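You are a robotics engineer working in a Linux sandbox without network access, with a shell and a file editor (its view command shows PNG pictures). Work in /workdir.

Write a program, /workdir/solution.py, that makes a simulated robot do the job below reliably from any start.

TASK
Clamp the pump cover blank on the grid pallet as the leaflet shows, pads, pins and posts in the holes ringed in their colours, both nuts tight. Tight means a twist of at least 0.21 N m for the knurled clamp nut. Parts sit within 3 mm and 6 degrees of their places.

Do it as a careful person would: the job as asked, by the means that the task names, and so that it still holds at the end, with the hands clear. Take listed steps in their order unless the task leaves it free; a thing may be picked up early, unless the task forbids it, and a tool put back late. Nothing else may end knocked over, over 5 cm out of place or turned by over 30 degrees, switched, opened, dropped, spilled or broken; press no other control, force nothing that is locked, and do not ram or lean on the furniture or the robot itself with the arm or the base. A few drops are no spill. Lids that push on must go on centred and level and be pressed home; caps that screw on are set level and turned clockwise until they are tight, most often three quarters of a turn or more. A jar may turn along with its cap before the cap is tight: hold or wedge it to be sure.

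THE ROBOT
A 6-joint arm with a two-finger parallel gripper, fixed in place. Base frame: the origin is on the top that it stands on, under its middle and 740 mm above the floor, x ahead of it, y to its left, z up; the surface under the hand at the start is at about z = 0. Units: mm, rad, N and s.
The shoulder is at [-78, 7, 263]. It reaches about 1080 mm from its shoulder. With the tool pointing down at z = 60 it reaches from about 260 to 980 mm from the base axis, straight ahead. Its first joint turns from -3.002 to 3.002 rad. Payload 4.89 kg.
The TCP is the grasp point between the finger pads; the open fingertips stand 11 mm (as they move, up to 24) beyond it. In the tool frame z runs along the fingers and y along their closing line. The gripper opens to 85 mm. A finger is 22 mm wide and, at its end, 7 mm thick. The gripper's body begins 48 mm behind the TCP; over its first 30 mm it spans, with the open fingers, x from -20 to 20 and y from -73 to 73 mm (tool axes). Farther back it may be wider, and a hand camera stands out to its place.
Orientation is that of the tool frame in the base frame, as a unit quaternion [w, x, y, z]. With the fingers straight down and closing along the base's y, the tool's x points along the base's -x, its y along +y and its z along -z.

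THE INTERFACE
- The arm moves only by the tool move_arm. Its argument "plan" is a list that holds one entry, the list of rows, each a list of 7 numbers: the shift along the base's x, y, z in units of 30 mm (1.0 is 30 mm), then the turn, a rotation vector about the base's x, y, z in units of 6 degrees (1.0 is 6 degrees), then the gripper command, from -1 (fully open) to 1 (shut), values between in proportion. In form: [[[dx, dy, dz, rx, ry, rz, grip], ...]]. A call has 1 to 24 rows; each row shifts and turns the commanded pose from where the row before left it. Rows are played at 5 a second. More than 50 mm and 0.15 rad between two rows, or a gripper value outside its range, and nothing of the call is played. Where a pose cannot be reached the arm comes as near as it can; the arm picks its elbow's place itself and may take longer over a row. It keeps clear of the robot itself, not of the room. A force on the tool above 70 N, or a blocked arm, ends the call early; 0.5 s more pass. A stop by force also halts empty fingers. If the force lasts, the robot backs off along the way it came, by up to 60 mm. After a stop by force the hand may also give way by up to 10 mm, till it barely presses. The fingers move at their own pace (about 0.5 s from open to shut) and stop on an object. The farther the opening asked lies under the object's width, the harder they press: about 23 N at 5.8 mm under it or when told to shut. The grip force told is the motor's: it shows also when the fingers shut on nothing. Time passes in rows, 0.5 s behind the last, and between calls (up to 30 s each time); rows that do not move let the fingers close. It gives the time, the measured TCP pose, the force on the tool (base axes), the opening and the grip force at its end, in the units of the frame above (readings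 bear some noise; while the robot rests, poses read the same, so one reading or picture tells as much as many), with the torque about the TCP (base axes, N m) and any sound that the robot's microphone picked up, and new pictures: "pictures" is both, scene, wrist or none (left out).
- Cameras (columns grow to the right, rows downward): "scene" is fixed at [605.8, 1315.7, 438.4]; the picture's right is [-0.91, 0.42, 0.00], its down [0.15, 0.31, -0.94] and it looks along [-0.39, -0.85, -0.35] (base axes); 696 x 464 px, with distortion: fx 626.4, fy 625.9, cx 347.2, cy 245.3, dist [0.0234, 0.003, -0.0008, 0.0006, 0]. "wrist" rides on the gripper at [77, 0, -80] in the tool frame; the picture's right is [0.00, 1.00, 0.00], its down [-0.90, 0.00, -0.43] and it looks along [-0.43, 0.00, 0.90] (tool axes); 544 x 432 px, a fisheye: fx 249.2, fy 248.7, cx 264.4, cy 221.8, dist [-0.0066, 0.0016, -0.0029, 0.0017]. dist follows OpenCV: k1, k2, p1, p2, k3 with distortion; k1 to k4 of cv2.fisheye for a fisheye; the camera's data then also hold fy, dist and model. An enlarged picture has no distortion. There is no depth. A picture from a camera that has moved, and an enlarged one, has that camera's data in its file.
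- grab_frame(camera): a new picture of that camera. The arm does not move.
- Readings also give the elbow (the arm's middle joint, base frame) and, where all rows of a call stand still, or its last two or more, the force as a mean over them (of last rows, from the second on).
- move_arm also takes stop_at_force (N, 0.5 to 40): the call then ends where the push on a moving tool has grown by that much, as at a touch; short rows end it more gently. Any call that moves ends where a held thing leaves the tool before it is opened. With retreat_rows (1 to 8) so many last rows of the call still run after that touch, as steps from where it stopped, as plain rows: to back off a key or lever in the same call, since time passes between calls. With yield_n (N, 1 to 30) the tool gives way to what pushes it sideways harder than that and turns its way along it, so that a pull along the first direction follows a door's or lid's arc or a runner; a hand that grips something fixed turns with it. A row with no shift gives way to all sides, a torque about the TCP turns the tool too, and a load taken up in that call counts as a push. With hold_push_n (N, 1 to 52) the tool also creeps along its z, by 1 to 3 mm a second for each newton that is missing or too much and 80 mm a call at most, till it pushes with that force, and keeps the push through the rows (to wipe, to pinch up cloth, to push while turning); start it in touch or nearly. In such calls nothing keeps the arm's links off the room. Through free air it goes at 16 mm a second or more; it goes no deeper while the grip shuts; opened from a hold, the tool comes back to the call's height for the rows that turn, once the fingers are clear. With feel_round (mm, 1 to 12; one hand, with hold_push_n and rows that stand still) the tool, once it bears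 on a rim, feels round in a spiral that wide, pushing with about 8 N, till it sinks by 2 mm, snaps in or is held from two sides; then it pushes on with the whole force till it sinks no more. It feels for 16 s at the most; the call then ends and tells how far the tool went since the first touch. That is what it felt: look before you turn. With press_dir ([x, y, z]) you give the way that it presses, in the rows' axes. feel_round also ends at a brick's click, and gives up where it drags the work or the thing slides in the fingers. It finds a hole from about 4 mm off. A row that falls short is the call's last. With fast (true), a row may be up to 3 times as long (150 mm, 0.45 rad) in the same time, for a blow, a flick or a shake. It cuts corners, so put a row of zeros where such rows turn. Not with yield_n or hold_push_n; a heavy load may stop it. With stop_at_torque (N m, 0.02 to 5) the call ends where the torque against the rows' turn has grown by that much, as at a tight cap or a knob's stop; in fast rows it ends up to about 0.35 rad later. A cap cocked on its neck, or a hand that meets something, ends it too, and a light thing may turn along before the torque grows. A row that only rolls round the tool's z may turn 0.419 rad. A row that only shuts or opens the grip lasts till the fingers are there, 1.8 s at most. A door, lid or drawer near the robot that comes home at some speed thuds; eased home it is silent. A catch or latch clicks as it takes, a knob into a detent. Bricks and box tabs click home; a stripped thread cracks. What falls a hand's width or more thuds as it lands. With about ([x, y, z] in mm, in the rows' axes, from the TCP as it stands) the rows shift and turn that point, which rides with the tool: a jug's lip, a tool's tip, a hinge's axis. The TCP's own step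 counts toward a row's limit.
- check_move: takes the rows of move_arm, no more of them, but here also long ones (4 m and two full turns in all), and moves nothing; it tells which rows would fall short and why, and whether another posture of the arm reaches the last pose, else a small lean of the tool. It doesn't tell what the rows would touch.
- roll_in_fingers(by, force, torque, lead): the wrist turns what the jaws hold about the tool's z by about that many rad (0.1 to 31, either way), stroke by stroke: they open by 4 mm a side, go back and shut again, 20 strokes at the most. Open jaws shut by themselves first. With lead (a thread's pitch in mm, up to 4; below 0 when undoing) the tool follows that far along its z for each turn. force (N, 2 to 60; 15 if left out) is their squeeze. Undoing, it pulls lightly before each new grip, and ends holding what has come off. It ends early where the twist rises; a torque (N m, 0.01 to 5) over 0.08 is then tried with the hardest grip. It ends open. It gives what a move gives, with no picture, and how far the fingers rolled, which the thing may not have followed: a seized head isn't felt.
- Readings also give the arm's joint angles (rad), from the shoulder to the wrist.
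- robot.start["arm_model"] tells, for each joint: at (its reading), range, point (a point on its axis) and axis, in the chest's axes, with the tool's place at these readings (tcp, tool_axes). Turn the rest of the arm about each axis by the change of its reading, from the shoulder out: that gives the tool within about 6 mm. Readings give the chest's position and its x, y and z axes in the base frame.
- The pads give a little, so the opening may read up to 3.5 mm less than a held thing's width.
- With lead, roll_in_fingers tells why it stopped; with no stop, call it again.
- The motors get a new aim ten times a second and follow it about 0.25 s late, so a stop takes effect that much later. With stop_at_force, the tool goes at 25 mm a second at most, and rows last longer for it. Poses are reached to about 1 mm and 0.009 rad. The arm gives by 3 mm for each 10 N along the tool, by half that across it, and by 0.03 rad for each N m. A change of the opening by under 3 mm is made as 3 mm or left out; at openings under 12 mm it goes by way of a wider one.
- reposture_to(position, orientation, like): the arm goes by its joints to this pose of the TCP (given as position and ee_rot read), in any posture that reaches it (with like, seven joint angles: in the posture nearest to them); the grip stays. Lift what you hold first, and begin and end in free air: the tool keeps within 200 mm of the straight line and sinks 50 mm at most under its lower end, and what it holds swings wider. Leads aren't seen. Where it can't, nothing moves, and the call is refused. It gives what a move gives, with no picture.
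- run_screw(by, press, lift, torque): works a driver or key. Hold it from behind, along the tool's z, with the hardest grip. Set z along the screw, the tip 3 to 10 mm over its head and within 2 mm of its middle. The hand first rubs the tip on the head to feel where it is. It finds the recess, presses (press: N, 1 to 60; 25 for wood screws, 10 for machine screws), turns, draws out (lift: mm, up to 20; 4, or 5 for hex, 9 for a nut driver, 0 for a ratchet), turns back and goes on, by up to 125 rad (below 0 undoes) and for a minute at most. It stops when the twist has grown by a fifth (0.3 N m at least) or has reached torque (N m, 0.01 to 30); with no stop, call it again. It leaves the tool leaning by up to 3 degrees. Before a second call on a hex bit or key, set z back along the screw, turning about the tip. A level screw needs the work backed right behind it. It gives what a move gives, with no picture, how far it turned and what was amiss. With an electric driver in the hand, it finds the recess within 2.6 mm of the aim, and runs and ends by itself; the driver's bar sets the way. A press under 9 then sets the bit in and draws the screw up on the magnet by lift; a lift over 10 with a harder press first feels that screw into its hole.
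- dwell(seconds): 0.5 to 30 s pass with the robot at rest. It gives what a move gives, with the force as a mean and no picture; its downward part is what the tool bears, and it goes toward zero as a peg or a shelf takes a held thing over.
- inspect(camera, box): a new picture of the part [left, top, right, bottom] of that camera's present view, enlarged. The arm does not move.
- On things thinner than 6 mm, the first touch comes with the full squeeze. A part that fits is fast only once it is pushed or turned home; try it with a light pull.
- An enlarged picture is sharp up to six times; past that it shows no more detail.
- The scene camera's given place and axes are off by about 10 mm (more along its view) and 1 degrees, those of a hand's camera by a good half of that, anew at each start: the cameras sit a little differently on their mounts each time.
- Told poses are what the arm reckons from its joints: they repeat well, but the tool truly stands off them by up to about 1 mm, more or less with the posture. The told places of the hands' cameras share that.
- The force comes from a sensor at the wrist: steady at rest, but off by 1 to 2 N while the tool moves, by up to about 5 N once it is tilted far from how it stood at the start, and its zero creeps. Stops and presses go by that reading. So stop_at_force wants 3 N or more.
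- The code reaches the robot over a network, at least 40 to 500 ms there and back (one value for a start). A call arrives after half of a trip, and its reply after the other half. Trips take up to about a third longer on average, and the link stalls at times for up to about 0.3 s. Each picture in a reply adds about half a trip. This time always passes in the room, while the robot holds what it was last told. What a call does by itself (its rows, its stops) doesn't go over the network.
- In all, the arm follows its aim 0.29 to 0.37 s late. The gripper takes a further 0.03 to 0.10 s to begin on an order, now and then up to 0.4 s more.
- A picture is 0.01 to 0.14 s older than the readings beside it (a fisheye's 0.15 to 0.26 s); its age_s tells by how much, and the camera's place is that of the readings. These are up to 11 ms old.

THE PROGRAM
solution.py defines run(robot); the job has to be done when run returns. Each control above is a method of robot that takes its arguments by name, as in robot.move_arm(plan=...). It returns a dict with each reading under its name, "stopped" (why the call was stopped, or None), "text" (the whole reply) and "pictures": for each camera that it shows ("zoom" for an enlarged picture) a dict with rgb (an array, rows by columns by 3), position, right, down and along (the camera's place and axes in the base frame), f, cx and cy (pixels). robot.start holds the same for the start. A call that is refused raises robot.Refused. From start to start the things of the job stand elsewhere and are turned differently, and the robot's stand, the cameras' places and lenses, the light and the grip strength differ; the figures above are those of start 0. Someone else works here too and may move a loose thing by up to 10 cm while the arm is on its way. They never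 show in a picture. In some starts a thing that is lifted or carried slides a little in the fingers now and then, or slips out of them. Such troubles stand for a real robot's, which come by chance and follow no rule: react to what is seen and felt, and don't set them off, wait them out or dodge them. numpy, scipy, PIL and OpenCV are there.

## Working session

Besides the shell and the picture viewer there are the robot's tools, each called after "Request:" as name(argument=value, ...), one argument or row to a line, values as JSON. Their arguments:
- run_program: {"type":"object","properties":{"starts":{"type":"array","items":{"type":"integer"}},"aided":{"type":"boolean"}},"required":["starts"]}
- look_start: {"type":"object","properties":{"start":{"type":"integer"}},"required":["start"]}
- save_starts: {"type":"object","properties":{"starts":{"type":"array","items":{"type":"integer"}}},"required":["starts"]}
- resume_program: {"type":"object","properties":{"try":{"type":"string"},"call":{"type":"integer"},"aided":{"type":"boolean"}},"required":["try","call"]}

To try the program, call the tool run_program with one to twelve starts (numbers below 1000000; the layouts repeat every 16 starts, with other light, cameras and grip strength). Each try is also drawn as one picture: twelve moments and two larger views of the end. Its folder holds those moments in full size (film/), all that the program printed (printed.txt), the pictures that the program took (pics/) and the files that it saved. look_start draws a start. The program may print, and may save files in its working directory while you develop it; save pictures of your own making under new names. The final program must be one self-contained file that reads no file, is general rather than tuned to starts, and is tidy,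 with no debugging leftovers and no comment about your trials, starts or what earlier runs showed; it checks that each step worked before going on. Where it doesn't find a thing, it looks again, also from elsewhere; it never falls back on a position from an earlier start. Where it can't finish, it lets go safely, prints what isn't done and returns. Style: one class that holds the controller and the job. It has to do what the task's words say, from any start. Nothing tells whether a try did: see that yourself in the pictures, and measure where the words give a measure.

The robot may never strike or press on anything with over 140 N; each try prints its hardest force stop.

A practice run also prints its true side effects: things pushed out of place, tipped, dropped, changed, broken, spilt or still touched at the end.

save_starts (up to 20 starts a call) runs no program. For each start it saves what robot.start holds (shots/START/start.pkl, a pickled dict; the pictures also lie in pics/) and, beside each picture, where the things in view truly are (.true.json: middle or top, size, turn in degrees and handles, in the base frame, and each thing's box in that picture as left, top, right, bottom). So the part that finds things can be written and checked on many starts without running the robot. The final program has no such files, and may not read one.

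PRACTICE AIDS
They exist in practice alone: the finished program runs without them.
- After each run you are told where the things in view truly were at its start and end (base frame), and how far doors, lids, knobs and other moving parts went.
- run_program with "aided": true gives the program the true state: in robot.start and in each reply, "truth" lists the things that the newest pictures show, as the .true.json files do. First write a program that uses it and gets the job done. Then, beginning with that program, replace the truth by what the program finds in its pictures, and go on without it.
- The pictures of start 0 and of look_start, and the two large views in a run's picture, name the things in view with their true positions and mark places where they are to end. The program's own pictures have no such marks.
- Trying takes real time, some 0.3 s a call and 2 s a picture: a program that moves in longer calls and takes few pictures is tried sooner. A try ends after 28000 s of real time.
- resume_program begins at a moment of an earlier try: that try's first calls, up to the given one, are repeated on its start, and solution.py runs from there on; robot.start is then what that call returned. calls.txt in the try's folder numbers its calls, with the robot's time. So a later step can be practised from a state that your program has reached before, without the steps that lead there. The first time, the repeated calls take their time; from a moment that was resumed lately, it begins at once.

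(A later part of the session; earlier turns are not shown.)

Request:
run_program(
  starts=[4004,4006,4007,4008,4009,4015,4002,4003,4012,4013,4000,4005],
)

```text
start 4004: the program ran to its end; ended at 1293 s after 437 calls; force stops 0; side effects: none; picture: runs/043_start4004/film.png
truly, at the start (base frame, mm): rest pad middle [647.0, 240.0, 16.0], turned 159.0 degrees; rest pad middle [625.0, 156.0, 16.0], turned -54.0 degrees; rest pad middle [755.0, 504.0, 16.0], turned -127.0 degrees; locating pin middle [610.0, 528.0, 24.0], turned 174.0 degrees; locating pin middle [788.0, 292.0, 24.0], turned 168.0 degrees; heel post middle [673.0, 196.0, 26.0], turned 157.0 degrees; heel post middle [681.0, 265.0, 26.0], turned -160.0 degrees; pump cover blank middle [197.0, 128.0, 17.0], turned -115.0 degrees; clamp arm middle [326.0, -23.0, 8.0], turned 77.0 degrees; thick washer middle [370.0, 299.0, 5.0], turned -165.0 degrees; clamp arm middle [174.0, -140.0, 8.0], turned -127.0 degrees; thick washer middle [589.0, 123.0, 5.0], turned -178.0 degrees; knurled clamp nut middle [289.0, -169.0, 7.0], turned -89.0 degrees; knurled clamp nut middle [396.0, -74.0, 7.0], turned 148.0 degrees; grid pallet middle [440.0, 197.0, 42.0], turned -135.0 degrees; pin holder middle [643.0, 361.0, 9.0], turned -135.0 degrees
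truly, at the end (base frame, mm): rest pad middle [417.0, 170.0, 22.0], turned -3.0 degrees; rest pad middle [442.0, 244.0, 22.0], turned -55.0 degrees; rest pad middle [491.0, 194.0, 22.0], turned -142.0 degrees; locating pin middle [393.0, 195.0, 30.0], turned -131.0 degrees; heel post middle [367.0, 120.0, 32.0], turned 172.0 degrees; heel post middle [516.0, 269.0, 32.0], turned -145.0 degrees; pump cover blank middle [443.0, 196.0, 55.0], turned -135.0 degrees; clamp arm middle [495.0, 248.0, 58.0], turned 44.0 degrees; thick washer middle [392.0, 145.0, 71.0], turned 165.0 degrees; clamp arm middle [388.0, 141.0, 58.0], turned -135.0 degrees; thick washer middle [491.0, 244.0, 71.0], turned -163.0 degrees; knurled clamp nut middle [392.0, 145.0, 83.0], turned -164.0 degrees; knurled clamp nut middle [491.0, 244.0, 83.0], turned 14.0 degrees; grid pallet middle [439.0, 197.0, 42.0], turned -135.0 degrees; pallet leaflet middle [661.0, -41.0, 133.0], turned -141.0 degrees; pin holder middle [643.0, 361.0, 9.0], turned -135.0 degrees
Setback with the pad: a move ended early: stopped in row 7: the held thing left the tool; the commanded pose is now the measured one.
Setback with the pad: the pad is no longer where it was.
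The blank is clamped and both nuts are tight.

start 4006: the program ran to its end; ended at 1159 s after 397 calls; force stops 0; side effects: none; picture: runs/043_start4006/film.png
truly, at the start (base frame, mm): rest pad middle [604.0, -211.0, 16.0], turned -73.0 degrees; rest pad middle [723.0, -363.0, 16.0], turned -41.0 degrees; rest pad middle [740.0, 32.0, 16.0], turned -14.0 degrees; locating pin middle [764.0, -278.0, 24.0], turned 108.0 degrees; locating pin middle [863.0, -75.0, 24.0], turned -77.0 degrees; heel post middle [717.0, -265.0, 26.0], turned 156.0 degrees; heel post middle [561.0, -275.0, 26.0], turned 112.0 degrees; pump cover blank middle [234.0, -136.0, 17.0], turned 153.0 degrees; clamp arm middle [382.0, -257.0, 8.0], turned -39.0 degrees; thick washer middle [418.0, -30.0, 5.0], turned -120.0 degrees; clamp arm middle [93.0, -290.0, 8.0], turned 11.0 degrees; thick washer middle [315.0, -255.0, 5.0], turned -22.0 degrees; knurled clamp nut middle [524.0, -222.0, 7.0], turned -119.0 degrees; knurled clamp nut middle [459.0, -257.0, 7.0], turned -97.0 degrees; pallet leaflet middle [443.0, -418.0, 133.0], turned 177.0 degrees; grid pallet middle [500.0, -122.0, 42.0], turned 180.0 degrees
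truly, at the end (base frame, mm): rest pad middle [535.0, -160.0, 22.0], turned -73.0 degrees; rest pad middle [535.0, -90.0, 22.0], turned -25.0 degrees; locating pin middle [465.0, -90.0, 30.0], turned 168.0 degrees; heel post middle [395.0, -125.0, 32.0], turned 141.0 degrees; heel post middle [605.0, -125.0, 32.0], turned 112.0 degrees; pump cover blank middle [501.0, -125.0, 55.0], turned 180.0 degrees; clamp arm middle [576.0, -125.0, 58.0], turned -1.0 degrees; thick washer middle [570.0, -125.0, 71.0], turned -121.0 degrees; clamp arm middle [424.0, -125.0, 58.0], turned -180.0 degrees; thick washer middle [430.0, -125.0, 71.0], turned 8.0 degrees; knurled clamp nut middle [430.0, -125.0, 83.0], turned 132.0 degrees; knurled clamp nut middle [570.0, -125.0, 83.0], turned 110.0 degrees; grid pallet middle [500.0, -122.0, 42.0], turned 180.0 degrees; pallet leaflet middle [443.0, -418.0, 133.0], turned 177.0 degrees; pin holder middle [760.0, -150.0, 9.0], turned 180.0 degrees
Setback with the pad: the fingers did not get the pad.
The blank is clamped and both nuts are tight.

start 4007: the program ran to its end; ended at 990 s after 371 calls; force stops 0; side effects: none; picture: runs/043_start4007/film.png
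truly, at the start (base frame, mm): rest pad middle [737.0, -157.0, 16.0], turned -45.0 degrees; rest pad middle [600.0, -361.0, 16.0], turned -59.0 degrees; rest pad middle [693.0, -135.0, 16.0], turned -168.0 degrees; locating pin middle [486.0, -323.0, 24.0], turned 91.0 degrees; locating pin middle [587.0, -310.0, 24.0], turned 115.0 degrees; heel post middle [795.0, -163.0, 26.0], turned 149.0 degrees; heel post middle [645.0, -179.0, 26.0], turned 21.0 degrees; pump cover blank middle [210.0, -141.0, 17.0], turned 164.0 degrees; clamp arm middle [76.0, -262.0, 8.0], turned -65.0 degrees; thick washer middle [464.0, -365.0, 5.0], turned 173.0 degrees; clamp arm middle [146.0, -458.0, 8.0], turned 102.0 degrees; thick washer middle [307.0, -338.0, 5.0], turned 99.0 degrees; knurled clamp nut middle [256.0, -247.0, 7.0], turned 178.0 degrees; knurled clamp nut middle [195.0, -350.0, 7.0], turned -168.0 degrees; grid pallet middle [450.0, -222.0, 42.0], turned 180.0 degrees; pallet leaflet middle [443.0, -554.0, 133.0], turned -176.0 degrees
truly, at the end (base frame, mm): rest pad middle [485.0, -189.0, 22.0], turned -59.0 degrees; rest pad middle [415.0, -225.0, 22.0], turned 102.0 degrees; locating pin middle [415.0, -190.0, 30.0], turned 175.0 degrees; heel post middle [345.0, -224.0, 32.0], turned 119.0 degrees; heel post middle [555.0, -225.0, 32.0], turned 6.0 degrees; pump cover blank middle [450.0, -225.0, 55.0], turned 180.0 degrees; clamp arm middle [374.0, -224.0, 58.0], turned -180.0 degrees; thick washer middle [381.0, -225.0, 71.0], turned 172.0 degrees; clamp arm middle [526.0, -225.0, 58.0], turned 0.0 degrees; thick washer middle [520.0, -225.0, 71.0], turned 128.0 degrees; knurled clamp nut middle [520.0, -224.0, 83.0], turned 147.0 degrees; knurled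 clamp nut middle [380.0, -224.0, 83.0], turned 55.0 degrees; grid pallet middle [450.0, -221.0, 42.0], turned 180.0 degrees; pallet leaflet middle [443.0, -554.0, 133.0], turned -176.0 degrees; pin holder middle [710.0, -250.0, 9.0], turned 180.0 degrees
The blank is clamped and both nuts are tight.

start 4008: the program ran to its end; ended at 12032 s after 4877 calls; force stops 0; side effects: none; picture: runs/043_start4008/film.png
truly, at the start (base frame, mm): rest pad middle [404.0, 337.0, 16.0], turned 3.0 degrees; rest pad middle [565.0, 332.0, 10.0], turned 45.0 degrees; rest pad middle [440.0, -11.0, 16.0], turned -107.0 degrees; locating pin middle [668.0, 175.0, 24.0], turned -119.0 degrees; locating pin middle [330.0, 259.0, 24.0], turned -118.0 degrees; heel post middle [615.0, 151.0, 26.0], turned 35.0 degrees; heel post middle [549.0, 8.0, 26.0], turned -109.0 degrees; pump cover blank middle [247.0, -44.0, 17.0], turned -150.0 degrees; clamp arm middle [415.0, -80.0, 8.0], turned -49.0 degrees; thick washer middle [380.0, -129.0, 5.0], turned -94.0 degrees; clamp arm middle [196.0, -173.0, 8.0], turned -14.0 degrees; thick washer middle [334.0, -245.0, 5.0], turned -45.0 degrees; knurled clamp nut middle [279.0, 178.0, 7.0], turned 49.0 degrees; knurled clamp nut middle [327.0, -185.0, 7.0], turned -157.0 degrees; pallet leaflet middle [646.0, -81.0, 133.0], turned -135.0 degrees; grid pallet middle [440.0, 126.0, 42.0], turned -135.0 degrees
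truly, at the end (base frame, mm): rest pad middle [492.0, 124.0, 22.0], turned -12.0 degrees; rest pad middle [565.0, 332.0, 10.0], turned 45.0 degrees; rest pad middle [442.0, 173.0, 22.0], turned -92.0 degrees; locating pin middle [668.0, 175.0, 24.0], turned -119.0 degrees; locating pin middle [330.0, 259.0, 24.0], turned -118.0 degrees; heel post middle [615.0, 151.0, 26.0], turned 35.0 degrees; heel post middle [549.0, 8.0, 26.0], turned -109.0 degrees; pump cover blank middle [247.0, -44.0, 17.0], turned -150.0 degrees; clamp arm middle [415.0, -80.0, 8.0], turned -49.0 degrees; thick washer middle [380.0, -129.0, 5.0], turned -94.0 degrees; clamp arm middle [196.0, -173.0, 8.0], turned -14.0 degrees; thick washer middle [334.0, -245.0, 5.0], turned -45.0 degrees; knurled clamp nut middle [279.0, 178.0, 7.0], turned 49.0 degrees; knurled clamp nut middle [327.0, -185.0, 7.0], turned -157.0 degrees
Cannot look at [697. 661.]: no free way leads there.
Setback with the pad: there is no pad to be found.
Cannot look at [ -0. 102.]: no free way leads there.
Cannot look at [669. 520.]: no free way leads there.
Cannot look at [ -0. 102.]: no free way leads there.
Setback with the pad: there is no pad to be found.
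Cannot look at [ -0. 102.]: no free way leads there.
Cannot look at [ -0. 102.]: no free way leads there.
Setback with the pad: there is no pad to be found.
Cannot look at [ -0. 102.]: no free way leads there.
Cannot look at [669. 520.]: no free way leads there.
Cannot look at [ -0. 102.]: no free way leads there.
Setback with the pad: there is no pad to be found.
Cannot look at [ -0. 102.]: no free way leads there.
Cannot look at [669. 520.]: no free way leads there.
Cannot look at [ -0. 102.]: no free way leads there.
Setback with the pad: there is no pad to be found.
Cannot look at [ -0. 102.]: no free way leads there.
Cannot look at [669. 520.]: no free way leads there.
Cannot look at [ -0. 102.]: no free way leads there.
Setback with the pad: there is no pad to be found.
Cannot look at [ -0. 102.]: no free way leads there.
Cannot look at [669. 520.]: no free way leads there.
Cannot look at [ -0. 102.]: no free way leads there.
Setback with the pad: there is no pad to be found.
Cannot look at [ -0. 102.]: no free way leads there.
Cannot look at [ -0. 102.]: no free way leads there.
Setback with the pad: there is no pad to be found.
Cannot look at [ -0. 102.]: no free way leads there.
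Cannot look at [669. 520.]: no free way leads there.
Cannot look at [ -0. 102.]: no free way leads there.
Setback with the pad: there is no pad to be found.
Cannot look at [ -0. 102.]: no free way leads there.
Cannot look at [669. 520.]: no free way leads there.
Cannot look at [ -0. 102.]: no free way leads there.
Setback with the pad: there is no pad to be found.
Cannot look at [ -0. 102.]: no free way leads there.
Cannot look at [669. 520.]: no free way leads there.
Cannot look at [ -0. 102.]: no free way leads there.
Setback with the pad: there is no pad to be found.
Cannot look at [ -0. 102.]: no free way leads there.
Cannot look at [669. 520.]: no free way leads there.
Cannot look at [ -0. 102.]: no free way leads there.
Setback with the pad: there is no pad to be found.
Stopped: the pad could not be mounted. Not done: pad, pin, pin, blank, post, post, arm, arm, washer, washer, nut, nut, the last tightening of the nuts.

start 4009: the program ran to its end; ended at 1293 s after 511 calls; force stops 0; side effects: none; picture: runs/043_start4009/film.png
truly, at the start (base frame, mm): rest pad middle [786.0, 248.0, 16.0], turned -4.0 degrees; rest pad middle [579.0, 64.0, 16.0], turned 155.0 degrees; rest pad middle [481.0, 28.0, 16.0], turned 20.0 degrees; locating pin middle [528.0, 74.0, 24.0], turned 63.0 degrees; locating pin middle [651.0, 89.0, 24.0], turned 114.0 degrees; heel post middle [403.0, 293.0, 26.0], turned 84.0 degrees; heel post middle [707.0, 316.0, 26.0], turned 168.0 degrees; pump cover blank middle [251.0, -115.0, 17.0], turned -136.0 degrees; clamp arm middle [374.0, -267.0, 8.0], turned -169.0 degrees; thick washer middle [366.0, -125.0, 5.0], turned -167.0 degrees; clamp arm middle [171.0, -240.0, 8.0], turned -45.0 degrees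; thick washer middle [559.0, -2.0, 5.0], turned 119.0 degrees; knurled clamp nut middle [239.0, -239.0, 7.0], turned -31.0 degrees; knurled clamp nut middle [389.0, -82.0, 7.0], turned 140.0 degrees; pallet leaflet middle [624.0, -133.0, 133.0], turned -135.0 degrees
truly, at the end (base frame, mm): rest pad middle [406.0, 138.0, 22.0], turned -19.0 degrees; rest pad middle [381.0, 64.0, 22.0], turned -111.0 degrees; rest pad middle [455.0, 89.0, 22.0], turned -10.0 degrees; locating pin middle [356.0, 89.0, 30.0], turned 135.0 degrees; locating pin middle [430.0, 65.0, 30.0], turned 146.0 degrees; heel post middle [480.0, 163.0, 32.0], turned 129.0 degrees; heel post middle [332.0, 15.0, 32.0], turned 152.0 degrees; pump cover blank middle [405.0, 90.0, 55.0], turned -135.0 degrees; clamp arm middle [460.0, 143.0, 58.0], turned 45.0 degrees; thick washer middle [357.0, 40.0, 71.0], turned -137.0 degrees; clamp arm middle [353.0, 35.0, 58.0], turned -135.0 degrees; thick washer middle [456.0, 139.0, 71.0], turned 134.0 degrees; knurled clamp nut middle [357.0, 39.0, 83.0], turned -140.0 degrees; knurled clamp nut middle [455.0, 139.0, 83.0], turned 113.0 degrees; grid pallet middle [404.0, 91.0, 42.0], turned -135.0 degrees; pallet leaflet middle [624.0, -133.0, 133.0], turned -135.0 degrees
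Setback with the pad: a move ended early: stopped in row 9: the held thing left the tool; the commanded pose is now the measured one.
Setback with the pin: the pin is no longer where it was.
Setback with the pin: a move ended early: stopped in row 2: the held thing left the tool; the commanded pose is now the measured one.
Setback with the nut: the nut has slid off the middle of the fingers.
The blank is clamped and both nuts are tight.

start 4015: the program ran to its end; ended at 1051 s after 380 calls; force stops 0; side effects: none; picture: runs/043_start4015/film.png
truly, at the start (base frame, mm): rest pad middle [569.0, 208.0, 16.0], turned -85.0 degrees; rest pad middle [503.0, 173.0, 16.0], turned 29.0 degrees; rest pad middle [358.0, 447.0, 16.0], turned -99.0 degrees; locating pin middle [484.0, 506.0, 24.0], turned 126.0 degrees; locating pin middle [438.0, 439.0, 24.0], turned 177.0 degrees; heel post middle [548.0, 605.0, 26.0], turned 131.0 degrees; heel post middle [411.0, 367.0, 26.0], turned -63.0 degrees; pump cover blank middle [194.0, 115.0, 17.0], turned -129.0 degrees; clamp arm middle [373.0, 25.0, 8.0], turned 89.0 degrees; thick washer middle [634.0, 243.0, 5.0], turned 81.0 degrees; clamp arm middle [282.0, -32.0, 8.0], turned 116.0 degrees; thick washer middle [442.0, 80.0, 5.0], turned 10.0 degrees; knurled clamp nut middle [264.0, -196.0, 7.0], turned -60.0 degrees; knurled clamp nut middle [257.0, 237.0, 7.0], turned 131.0 degrees; pallet leaflet middle [612.0, -7.0, 133.0], turned -128.0 degrees
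truly, at the end (base frame, mm): rest pad middle [406.0, 279.0, 22.0], turned -69.0 degrees; rest pad middle [456.0, 230.0, 22.0], turned 44.0 degrees; rest pad middle [381.0, 205.0, 22.0], turned 156.0 degrees; locating pin middle [356.0, 230.0, 30.0], turned 156.0 degrees; locating pin middle [431.0, 206.0, 30.0], turned 146.0 degrees; heel post middle [332.0, 156.0, 32.0], turned 100.0 degrees; heel post middle [480.0, 304.0, 32.0], turned -78.0 degrees; pump cover blank middle [406.0, 230.0, 55.0], turned -135.0 degrees; clamp arm middle [460.0, 284.0, 58.0], turned 45.0 degrees; thick washer middle [455.0, 280.0, 71.0], turned 95.0 degrees; clamp arm middle [352.0, 177.0, 58.0], turned -135.0 degrees; thick washer middle [357.0, 181.0, 71.0], turned 24.0 degrees; knurled clamp nut middle [357.0, 181.0, 83.0], turned -126.0 degrees; knurled clamp nut middle [455.0, 280.0, 83.0], turned -44.0 degrees; grid pallet middle [404.0, 232.0, 42.0], turned -135.0 degrees; pallet leaflet middle [612.0, -7.0, 133.0], turned -128.0 degrees
Setback with the blank: the fingers did not get the blank.
The blank is clamped and both nuts are tight.

start 4002: the program ran to its end; ended at 1293 s after 437 calls; force stops 0; side effects: none; picture: runs/043_start4002/film.png
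truly, at the start (base frame, mm): rest pad middle [460.0, -61.0, 16.0], turned -27.0 degrees; rest pad middle [725.0, -31.0, 16.0], turned 10.0 degrees; rest pad middle [654.0, -299.0, 16.0], turned -55.0 degrees; locating pin middle [514.0, -268.0, 24.0], turned 97.0 degrees; locating pin middle [598.0, -258.0, 24.0], turned -98.0 degrees; heel post middle [757.0, -273.0, 9.0], turned -13.0 degrees; heel post middle [806.0, -72.0, 26.0], turned 84.0 degrees; pump cover blank middle [270.0, -90.0, 17.0], turned -145.0 degrees; clamp arm middle [304.0, -316.0, 8.0], turned -159.0 degrees; thick washer middle [147.0, -437.0, 5.0], turned -24.0 degrees; clamp arm middle [166.0, -122.0, 8.0], turned -85.0 degrees; thick washer middle [294.0, -231.0, 5.0], turned -166.0 degrees; knurled clamp nut middle [552.0, -316.0, 7.0], turned -69.0 degrees; knurled clamp nut middle [195.0, -271.0, 7.0], turned 156.0 degrees; grid pallet middle [500.0, -172.0, 42.0], turned 180.0 degrees; pin holder middle [793.0, -210.0, 9.0], turned 162.0 degrees
truly, at the end (base frame, mm): rest pad middle [465.0, -175.0, 22.0], turned 160.0 degrees; rest pad middle [535.0, -140.0, 22.0], turned -5.0 degrees; locating pin middle [465.0, -140.0, 30.0], turned -173.0 degrees; heel post middle [395.0, -175.0, 32.0], turned 144.0 degrees; heel post middle [605.0, -175.0, 32.0], turned -6.0 degrees; pump cover blank middle [501.0, -174.0, 55.0], turned -180.0 degrees; clamp arm middle [576.0, -175.0, 58.0], turned 0.0 degrees; thick washer middle [431.0, -175.0, 71.0], turned 19.0 degrees; clamp arm middle [424.0, -174.0, 58.0], turned 180.0 degrees; thick washer middle [570.0, -174.0, 71.0], turned -136.0 degrees; knurled clamp nut middle [570.0, -175.0, 83.0], turned 154.0 degrees; knurled clamp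 nut middle [430.0, -175.0, 83.0], turned 33.0 degrees; grid pallet middle [500.0, -172.0, 42.0], turned -180.0 degrees; pallet leaflet middle [543.0, -476.0, 133.0], turned 178.0 degrees
Setback with the pad: the fingers did not get the pad.
The blank is clamped and both nuts are tight.

start 4003: the program ran to its end; ended at 1095 s after 364 calls; force stops 0; side effects: none; picture: runs/043_start4003/film.png
truly, at the start (base frame, mm): rest pad middle [720.0, -79.0, 16.0], turned 41.0 degrees; rest pad middle [608.0, -340.0, 16.0], turned 40.0 degrees; rest pad middle [766.0, -128.0, 16.0], turned 3.0 degrees; locating pin middle [562.0, -320.0, 24.0], turned 89.0 degrees; locating pin middle [828.0, -148.0, 24.0], turned -34.0 degrees; heel post middle [907.0, -245.0, 26.0], turned -44.0 degrees; heel post middle [658.0, -354.0, 26.0], turned -173.0 degrees; pump cover blank middle [235.0, -236.0, 17.0], turned -155.0 degrees; clamp arm middle [168.0, -485.0, 8.0], turned -129.0 degrees; thick washer middle [522.0, -359.0, 5.0], turned -141.0 degrees; clamp arm middle [108.0, -244.0, 8.0], turned -54.0 degrees; thick washer middle [431.0, -126.0, 5.0], turned 103.0 degrees; knurled clamp nut middle [329.0, -255.0, 7.0], turned -98.0 degrees; knurled clamp nut middle [377.0, -91.0, 7.0], turned -16.0 degrees; grid pallet middle [500.0, -222.0, 42.0], turned 180.0 degrees; pin holder middle [760.0, -250.0, 9.0], turned 180.0 degrees
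truly, at the end (base frame, mm): rest pad middle [535.0, -190.0, 22.0], turned 26.0 degrees; locating pin middle [465.0, -189.0, 30.0], turned -4.0 degrees; heel post middle [395.0, -224.0, 32.0], turned -74.0 degrees; heel post middle [605.0, -224.0, 32.0], turned -174.0 degrees; pump cover blank middle [501.0, -224.0, 55.0], turned -180.0 degrees; clamp arm middle [576.0, -225.0, 58.0], turned 0.0 degrees; thick washer middle [430.0, -225.0, 71.0], turned -141.0 degrees; clamp arm middle [424.0, -224.0, 58.0], turned 180.0 degrees; thick washer middle [570.0, -225.0, 71.0], turned 103.0 degrees; knurled clamp nut middle [570.0, -224.0, 83.0], turned 125.0 degrees; knurled clamp nut middle [430.0, -224.0, 83.0], turned -160.0 degrees; grid pallet middle [500.0, -221.0, 42.0], turned 180.0 degrees; pallet leaflet middle [502.0, -529.0, 133.0], turned -173.0 degrees; pin holder middle [760.0, -250.0, 9.0], turned 180.0 degrees
The blank is clamped and both nuts are tight.

start 4012: the program ran to its end; ended at 1280 s after 494 calls; force stops 0; side effects: none; picture: runs/043_start4012/film.png
truly, at the start (base frame, mm): rest pad middle [486.0, -101.0, 16.0], turned -134.0 degrees; rest pad middle [532.0, -309.0, 16.0], turned 58.0 degrees; rest pad middle [710.0, -367.0, 16.0], turned 18.0 degrees; locating pin middle [568.0, -380.0, 24.0], turned -115.0 degrees; locating pin middle [613.0, -118.0, 24.0], turned 163.0 degrees; heel post middle [549.0, -228.0, 13.0], turned -42.0 degrees; heel post middle [665.0, -384.0, 26.0], turned 13.0 degrees; pump cover blank middle [195.0, -220.0, 17.0], turned -169.0 degrees; clamp arm middle [101.0, -401.0, 8.0], turned 178.0 degrees; thick washer middle [321.0, -354.0, 5.0], turned 134.0 degrees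; clamp arm middle [75.0, -239.0, 8.0], turned 167.0 degrees; thick washer middle [470.0, -354.0, 5.0], turned -118.0 degrees; knurled clamp nut middle [228.0, -380.0, 7.0], turned 169.0 degrees; knurled clamp nut middle [390.0, -324.0, 7.0], turned 147.0 degrees; grid pallet middle [400.0, -222.0, 42.0], turned 180.0 degrees; pin holder middle [660.0, -250.0, 9.0], turned 180.0 degrees
truly, at the end (base frame, mm): rest pad middle [435.0, -189.0, 22.0], turned -104.0 degrees; rest pad middle [365.0, -224.0, 22.0], turned -133.0 degrees; locating pin middle [365.0, -189.0, 30.0], turned 58.0 degrees; heel post middle [295.0, -224.0, 32.0], turned -101.0 degrees; heel post middle [505.0, -224.0, 32.0], turned 42.0 degrees; pump cover blank middle [400.0, -223.0, 55.0], turned 180.0 degrees; clamp arm middle [476.0, -225.0, 58.0], turned 0.0 degrees; thick washer middle [469.0, -225.0, 71.0], turned 164.0 degrees; clamp arm middle [324.0, -224.0, 58.0], turned 180.0 degrees; thick washer middle [330.0, -224.0, 71.0], turned -118.0 degrees; knurled clamp nut middle [330.0, -224.0, 83.0], turned 28.0 degrees; knurled clamp nut middle [470.0, -224.0, 83.0], turned -19.0 degrees; grid pallet middle [400.0, -221.0, 42.0], turned 180.0 degrees; pallet leaflet middle [375.0, -520.0, 133.0], turned 180.0 degrees; pin holder middle [660.0, -250.0, 9.0], turned 180.0 degrees
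Setback with the pad: a move ended early: stopped in row 14: the held thing left the tool; the commanded pose is now the measured one.
Setback with the pad: the pad is no longer where it was.
Setback with the pad: a move ended early: stopped in row 8: the held thing left the tool; the commanded pose is now the measured one.
The blank is clamped and both nuts are tight.

start 4013: the program ran to its end; ended at 1332 s after 406 calls; force stops 0; side effects: none; picture: runs/043_start4013/film.png
truly, at the start (base frame, mm): rest pad middle [584.0, -69.0, 16.0], turned 12.0 degrees; rest pad middle [832.0, -269.0, 16.0], turned 61.0 degrees; rest pad middle [661.0, -352.0, 16.0], turned 147.0 degrees; locating pin middle [454.0, -126.0, 24.0], turned 132.0 degrees; locating pin middle [403.0, -387.0, 24.0], turned -69.0 degrees; heel post middle [576.0, -359.0, 26.0], turned 113.0 degrees; heel post middle [754.0, -334.0, 26.0], turned -29.0 degrees; pump cover blank middle [196.0, -178.0, 17.0], turned -147.0 degrees; clamp arm middle [83.0, -263.0, 8.0], turned -124.0 degrees; thick washer middle [373.0, -338.0, 5.0], turned 7.0 degrees; clamp arm middle [-52.0, -277.0, 8.0], turned -177.0 degrees; thick washer middle [220.0, -427.0, 5.0], turned 177.0 degrees; knurled clamp nut middle [492.0, -390.0, 7.0], turned -31.0 degrees; knurled clamp nut middle [203.0, -293.0, 7.0], turned -21.0 degrees; grid pallet middle [400.0, -222.0, 42.0], turned 180.0 degrees; pin holder middle [660.0, -250.0, 9.0], turned 180.0 degrees
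truly, at the end (base frame, mm): rest pad middle [435.0, -189.0, 22.0], turned -34.0 degrees; rest pad middle [435.0, -259.0, 22.0], turned 132.0 degrees; locating pin middle [365.0, -189.0, 30.0], turned -167.0 degrees; heel post middle [505.0, -224.0, 32.0], turned 142.0 degrees; heel post middle [295.0, -224.0, 32.0], turned -29.0 degrees; pump cover blank middle [399.0, -223.0, 55.0], turned -180.0 degrees; clamp arm middle [324.0, -224.0, 58.0], turned 180.0 degrees; thick washer middle [470.0, -224.0, 71.0], turned 21.0 degrees; clamp arm middle [475.0, -224.0, 58.0], turned 0.0 degrees; thick washer middle [330.0, -224.0, 71.0], turned -170.0 degrees; knurled clamp nut middle [470.0, -224.0, 83.0], turned 170.0 degrees; knurled clamp nut middle [330.0, -224.0, 83.0], turned -138.0 degrees; grid pallet middle [400.0, -221.0, 42.0], turned -180.0 degrees; pallet leaflet middle [467.0, -528.0, 133.0], turned -179.0 degrees; pin holder middle [660.0, -250.0, 9.0], turned 180.0 degrees
Setback with the washer: the fingers did not get the washer.
The blank is clamped and both nuts are tight.

start 4000: the program ran to its end; ended at 982 s after 424 calls; force stops 0; side effects: none; picture: runs/043_start4000/film.png
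truly, at the start (base frame, mm): rest pad middle [331.0, 452.0, 16.0], turned 111.0 degrees; rest pad middle [87.0, 407.0, 16.0], turned 93.0 degrees; rest pad middle [-9.0, 408.0, 16.0], turned -173.0 degrees; locating pin middle [356.0, 253.0, 24.0], turned -84.0 degrees; locating pin middle [265.0, 330.0, 24.0], turned 139.0 degrees; heel post middle [85.0, 491.0, 26.0], turned 0.0 degrees; heel post middle [287.0, 395.0, 26.0], turned 129.0 degrees; pump cover blank middle [278.0, 673.0, 17.0], turned 93.0 degrees; clamp arm middle [206.0, 821.0, 8.0], turned 170.0 degrees; thick washer middle [105.0, 641.0, 5.0], turned 89.0 degrees; clamp arm middle [-69.0, 734.0, 8.0], turned 157.0 degrees; thick washer middle [148.0, 741.0, 5.0], turned 32.0 degrees; knurled clamp nut middle [48.0, 732.0, 7.0], turned -123.0 degrees; knurled clamp nut middle [50.0, 572.0, 7.0], turned 159.0 degrees; pin holder middle [150.0, 190.0, 9.0], turned 90.0 degrees; grid pallet middle [178.0, 450.0, 42.0], turned 90.0 degrees
truly, at the end (base frame, mm): rest pad middle [175.0, 485.0, 22.0], turned 66.0 degrees; rest pad middle [209.0, 415.0, 22.0], turned 93.0 degrees; locating pin middle [210.0, 485.0, 30.0], turned 20.0 degrees; locating pin middle [140.0, 450.0, 30.0], turned 167.0 degrees; heel post middle [174.0, 345.0, 32.0], turned -76.0 degrees; heel post middle [175.0, 555.0, 32.0], turned 129.0 degrees; pump cover blank middle [175.0, 449.0, 55.0], turned 90.0 degrees; clamp arm middle [174.0, 374.0, 58.0], turned -90.0 degrees; thick washer middle [174.0, 379.0, 71.0], turned 73.0 degrees; clamp arm middle [174.0, 526.0, 58.0], turned 90.0 degrees; thick washer middle [174.0, 519.0, 71.0], turned 17.0 degrees; knurled clamp nut middle [175.0, 520.0, 83.0], turned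 134.0 degrees; knurled clamp nut middle [174.0, 380.0, 83.0], turned -42.0 degrees; grid pallet middle [178.0, 450.0, 42.0], turned 90.0 degrees; pallet leaflet middle [-155.0, 469.0, 133.0], turned 94.0 degrees; pin holder middle [150.0, 190.0, 9.0], turned 90.0 degrees
Cannot look at [ 14. 210.]: no free way leads there.
Setback with the pad: a move ended early: stopped in row 8: the held thing left the tool; the commanded pose is now the measured one.
The blank is clamped and both nuts are tight.

start 4005: the program ran to its end; ended at 1317 s after 468 calls; force stops 0; side effects: none; picture: runs/043_start4005/film.png
truly, at the start (base frame, mm): rest pad middle [294.0, -391.0, 16.0], turned 110.0 degrees; rest pad middle [353.0, -392.0, 16.0], turned -106.0 degrees; rest pad middle [298.0, -251.0, 16.0], turned -55.0 degrees; locating pin middle [316.0, -175.0, 24.0], turned -83.0 degrees; locating pin middle [58.0, -480.0, 24.0], turned -102.0 degrees; heel post middle [37.0, -524.0, 26.0], turned -121.0 degrees; heel post middle [301.0, -136.0, 26.0], turned -159.0 degrees; pump cover blank middle [176.0, -710.0, 17.0], turned -111.0 degrees; clamp arm middle [88.0, -808.0, 8.0], turned 4.0 degrees; thick washer middle [164.0, -893.0, 5.0], turned -166.0 degrees; clamp arm middle [328.0, -778.0, 8.0], turned 73.0 degrees; thick washer middle [292.0, -515.0, 5.0], turned -102.0 degrees; knurled clamp nut middle [343.0, -590.0, 7.0], turned 27.0 degrees; knurled clamp nut middle [383.0, -839.0, 7.0], turned 0.0 degrees; grid pallet middle [172.0, -500.0, 42.0], turned -90.0 degrees; pallet leaflet middle [501.0, -456.0, 133.0], turned -87.0 degrees
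truly, at the end (base frame, mm): rest pad middle [140.0, -465.0, 22.0], turned -106.0 degrees; rest pad middle [175.0, -535.0, 22.0], turned -10.0 degrees; locating pin middle [140.0, -535.0, 30.0], turned -146.0 degrees; heel post middle [175.0, -395.0, 32.0], turned -91.0 degrees; heel post middle [175.0, -605.0, 32.0], turned -97.0 degrees; pump cover blank middle [175.0, -499.0, 55.0], turned -89.0 degrees; clamp arm middle [176.0, -576.0, 58.0], turned -90.0 degrees; thick washer middle [175.0, -570.0, 71.0], turned -166.0 degrees; clamp arm middle [175.0, -423.0, 58.0], turned 90.0 degrees; thick washer middle [175.0, -429.0, 71.0], turned -118.0 degrees; knurled clamp nut middle [175.0, -430.0, 83.0], turned -158.0 degrees; knurled clamp nut middle [175.0, -570.0, 83.0], turned 176.0 degrees; grid pallet middle [172.0, -500.0, 42.0], turned -90.0 degrees; pallet leaflet middle [501.0, -456.0, 133.0], turned -87.0 degrees; pin holder middle [200.0, -240.0, 9.0], turned -90.0 degrees
Setback with the post: a move ended early: stopped in row 12: the held thing left the tool; the commanded pose is now the measured one.
Setback with the arm: a move ended early: stopped in row 9: the held thing left the tool; the commanded pose is now the measured one.
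Setback with the arm: a move ended early: stopped in row 11: the held thing left the tool; the commanded pose is now the measured one.
The blank is clamped and both nuts are tight.
```

```bash
cd /workdir && ls runs | tail -15 && ls runs/043_start4008 | head && ls runs/043_start4008/pics | head -30 && ls runs/043_start4008/pics | wc -l && cat runs/043_start4008/printed.txt | head -40
```

```text
042_start3021
042_start3022
042_start3023
043_start4000
043_start4002
043_start4003
043_start4004
043_start4005
043_start4006
043_start4007
043_start4008
043_start4009
043_start4012
043_start4013
043_start4015
calls.txt
film
film.png
pics
printed.txt
solution.py
000_scene.json
000_scene.png
000_wrist.json
000_wrist.png
004_wrist.json
004_wrist.png
010_wrist.json
010_wrist.png
017_wrist.json
017_wrist.png
024_wrist.json
024_wrist.png
030_zoom.json
030_zoom.png
033_zoom.json
033_zoom.png
037_zoom.json
037_zoom.png
040_zoom.json
040_zoom.png
044_zoom.json
044_zoom.png
047_zoom.json
047_zoom.png
051_zoom.json
051_zoom.png
054_zoom.json
054_zoom.png
058_zoom.json
058_zoom.png
3022
Cannot look at [697. 661.]: no free way leads there.
Setback with the pad: there is no pad to be found.
Cannot look at [ -0. 102.]: no free way leads there.
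Cannot look at [669. 520.]: no free way leads there.
Cannot look at [ -0. 102.]: no free way leads there.
Setback with the pad: there is no pad to be found.
Cannot look at [ -0. 102.]: no free way leads there.
Cannot look at [ -0. 102.]: no free way leads there.
Setback with the pad: there is no pad to be found.
Cannot look at [ -0. 102.]: no free way leads there.
Cannot look at [669. 520.]: no free way leads there.
Cannot look at [ -0. 102.]: no free way leads there.
Setback with the pad: there is no pad to be found.
Cannot look at [ -0. 102.]: no free way leads there.
Cannot look at [669. 520.]: no free way leads there.
Cannot look at [ -0. 102.]: no free way leads there.
Setback with the pad: there is no pad to be found.
Cannot look at [ -0. 102.]: no free way leads there.
Cannot look at [669. 520.]: no free way leads there.
Cannot look at [ -0. 102.]: no free way leads there.
Setback with the pad: there is no pad to be found.
Cannot look at [ -0. 102.]: no free way leads there.
Cannot look at [669. 520.]: no free way leads there.
Cannot look at [ -0. 102.]: no free way leads there.
Setback with the pad: there is no pad to be found.
Cannot look at [ -0. 102.]: no free way leads there.
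Cannot look at [ -0. 102.]: no free way leads there.
Setback with the pad: there is no pad to be found.
Cannot look at [ -0. 102.]: no free way leads there.
Cannot look at [669. 520.]: no free way leads there.
Cannot look at [ -0. 102.]: no free way leads there.
Setback with the pad: there is no pad to be found.
Cannot look at [ -0. 102.]: no free way leads there.
Cannot look at [669. 520.]: no free way leads there.
Cannot look at [ -0. 102.]: no free way leads there.
Setback with the pad: there is no pad to be found.
Cannot look at [ -0. 102.]: no free way leads there.
Cannot look at [669. 520.]: no free way leads there.
Cannot look at [ -0. 102.]: no free way leads there.
Setback with the pad: there is no pad to be found.
```

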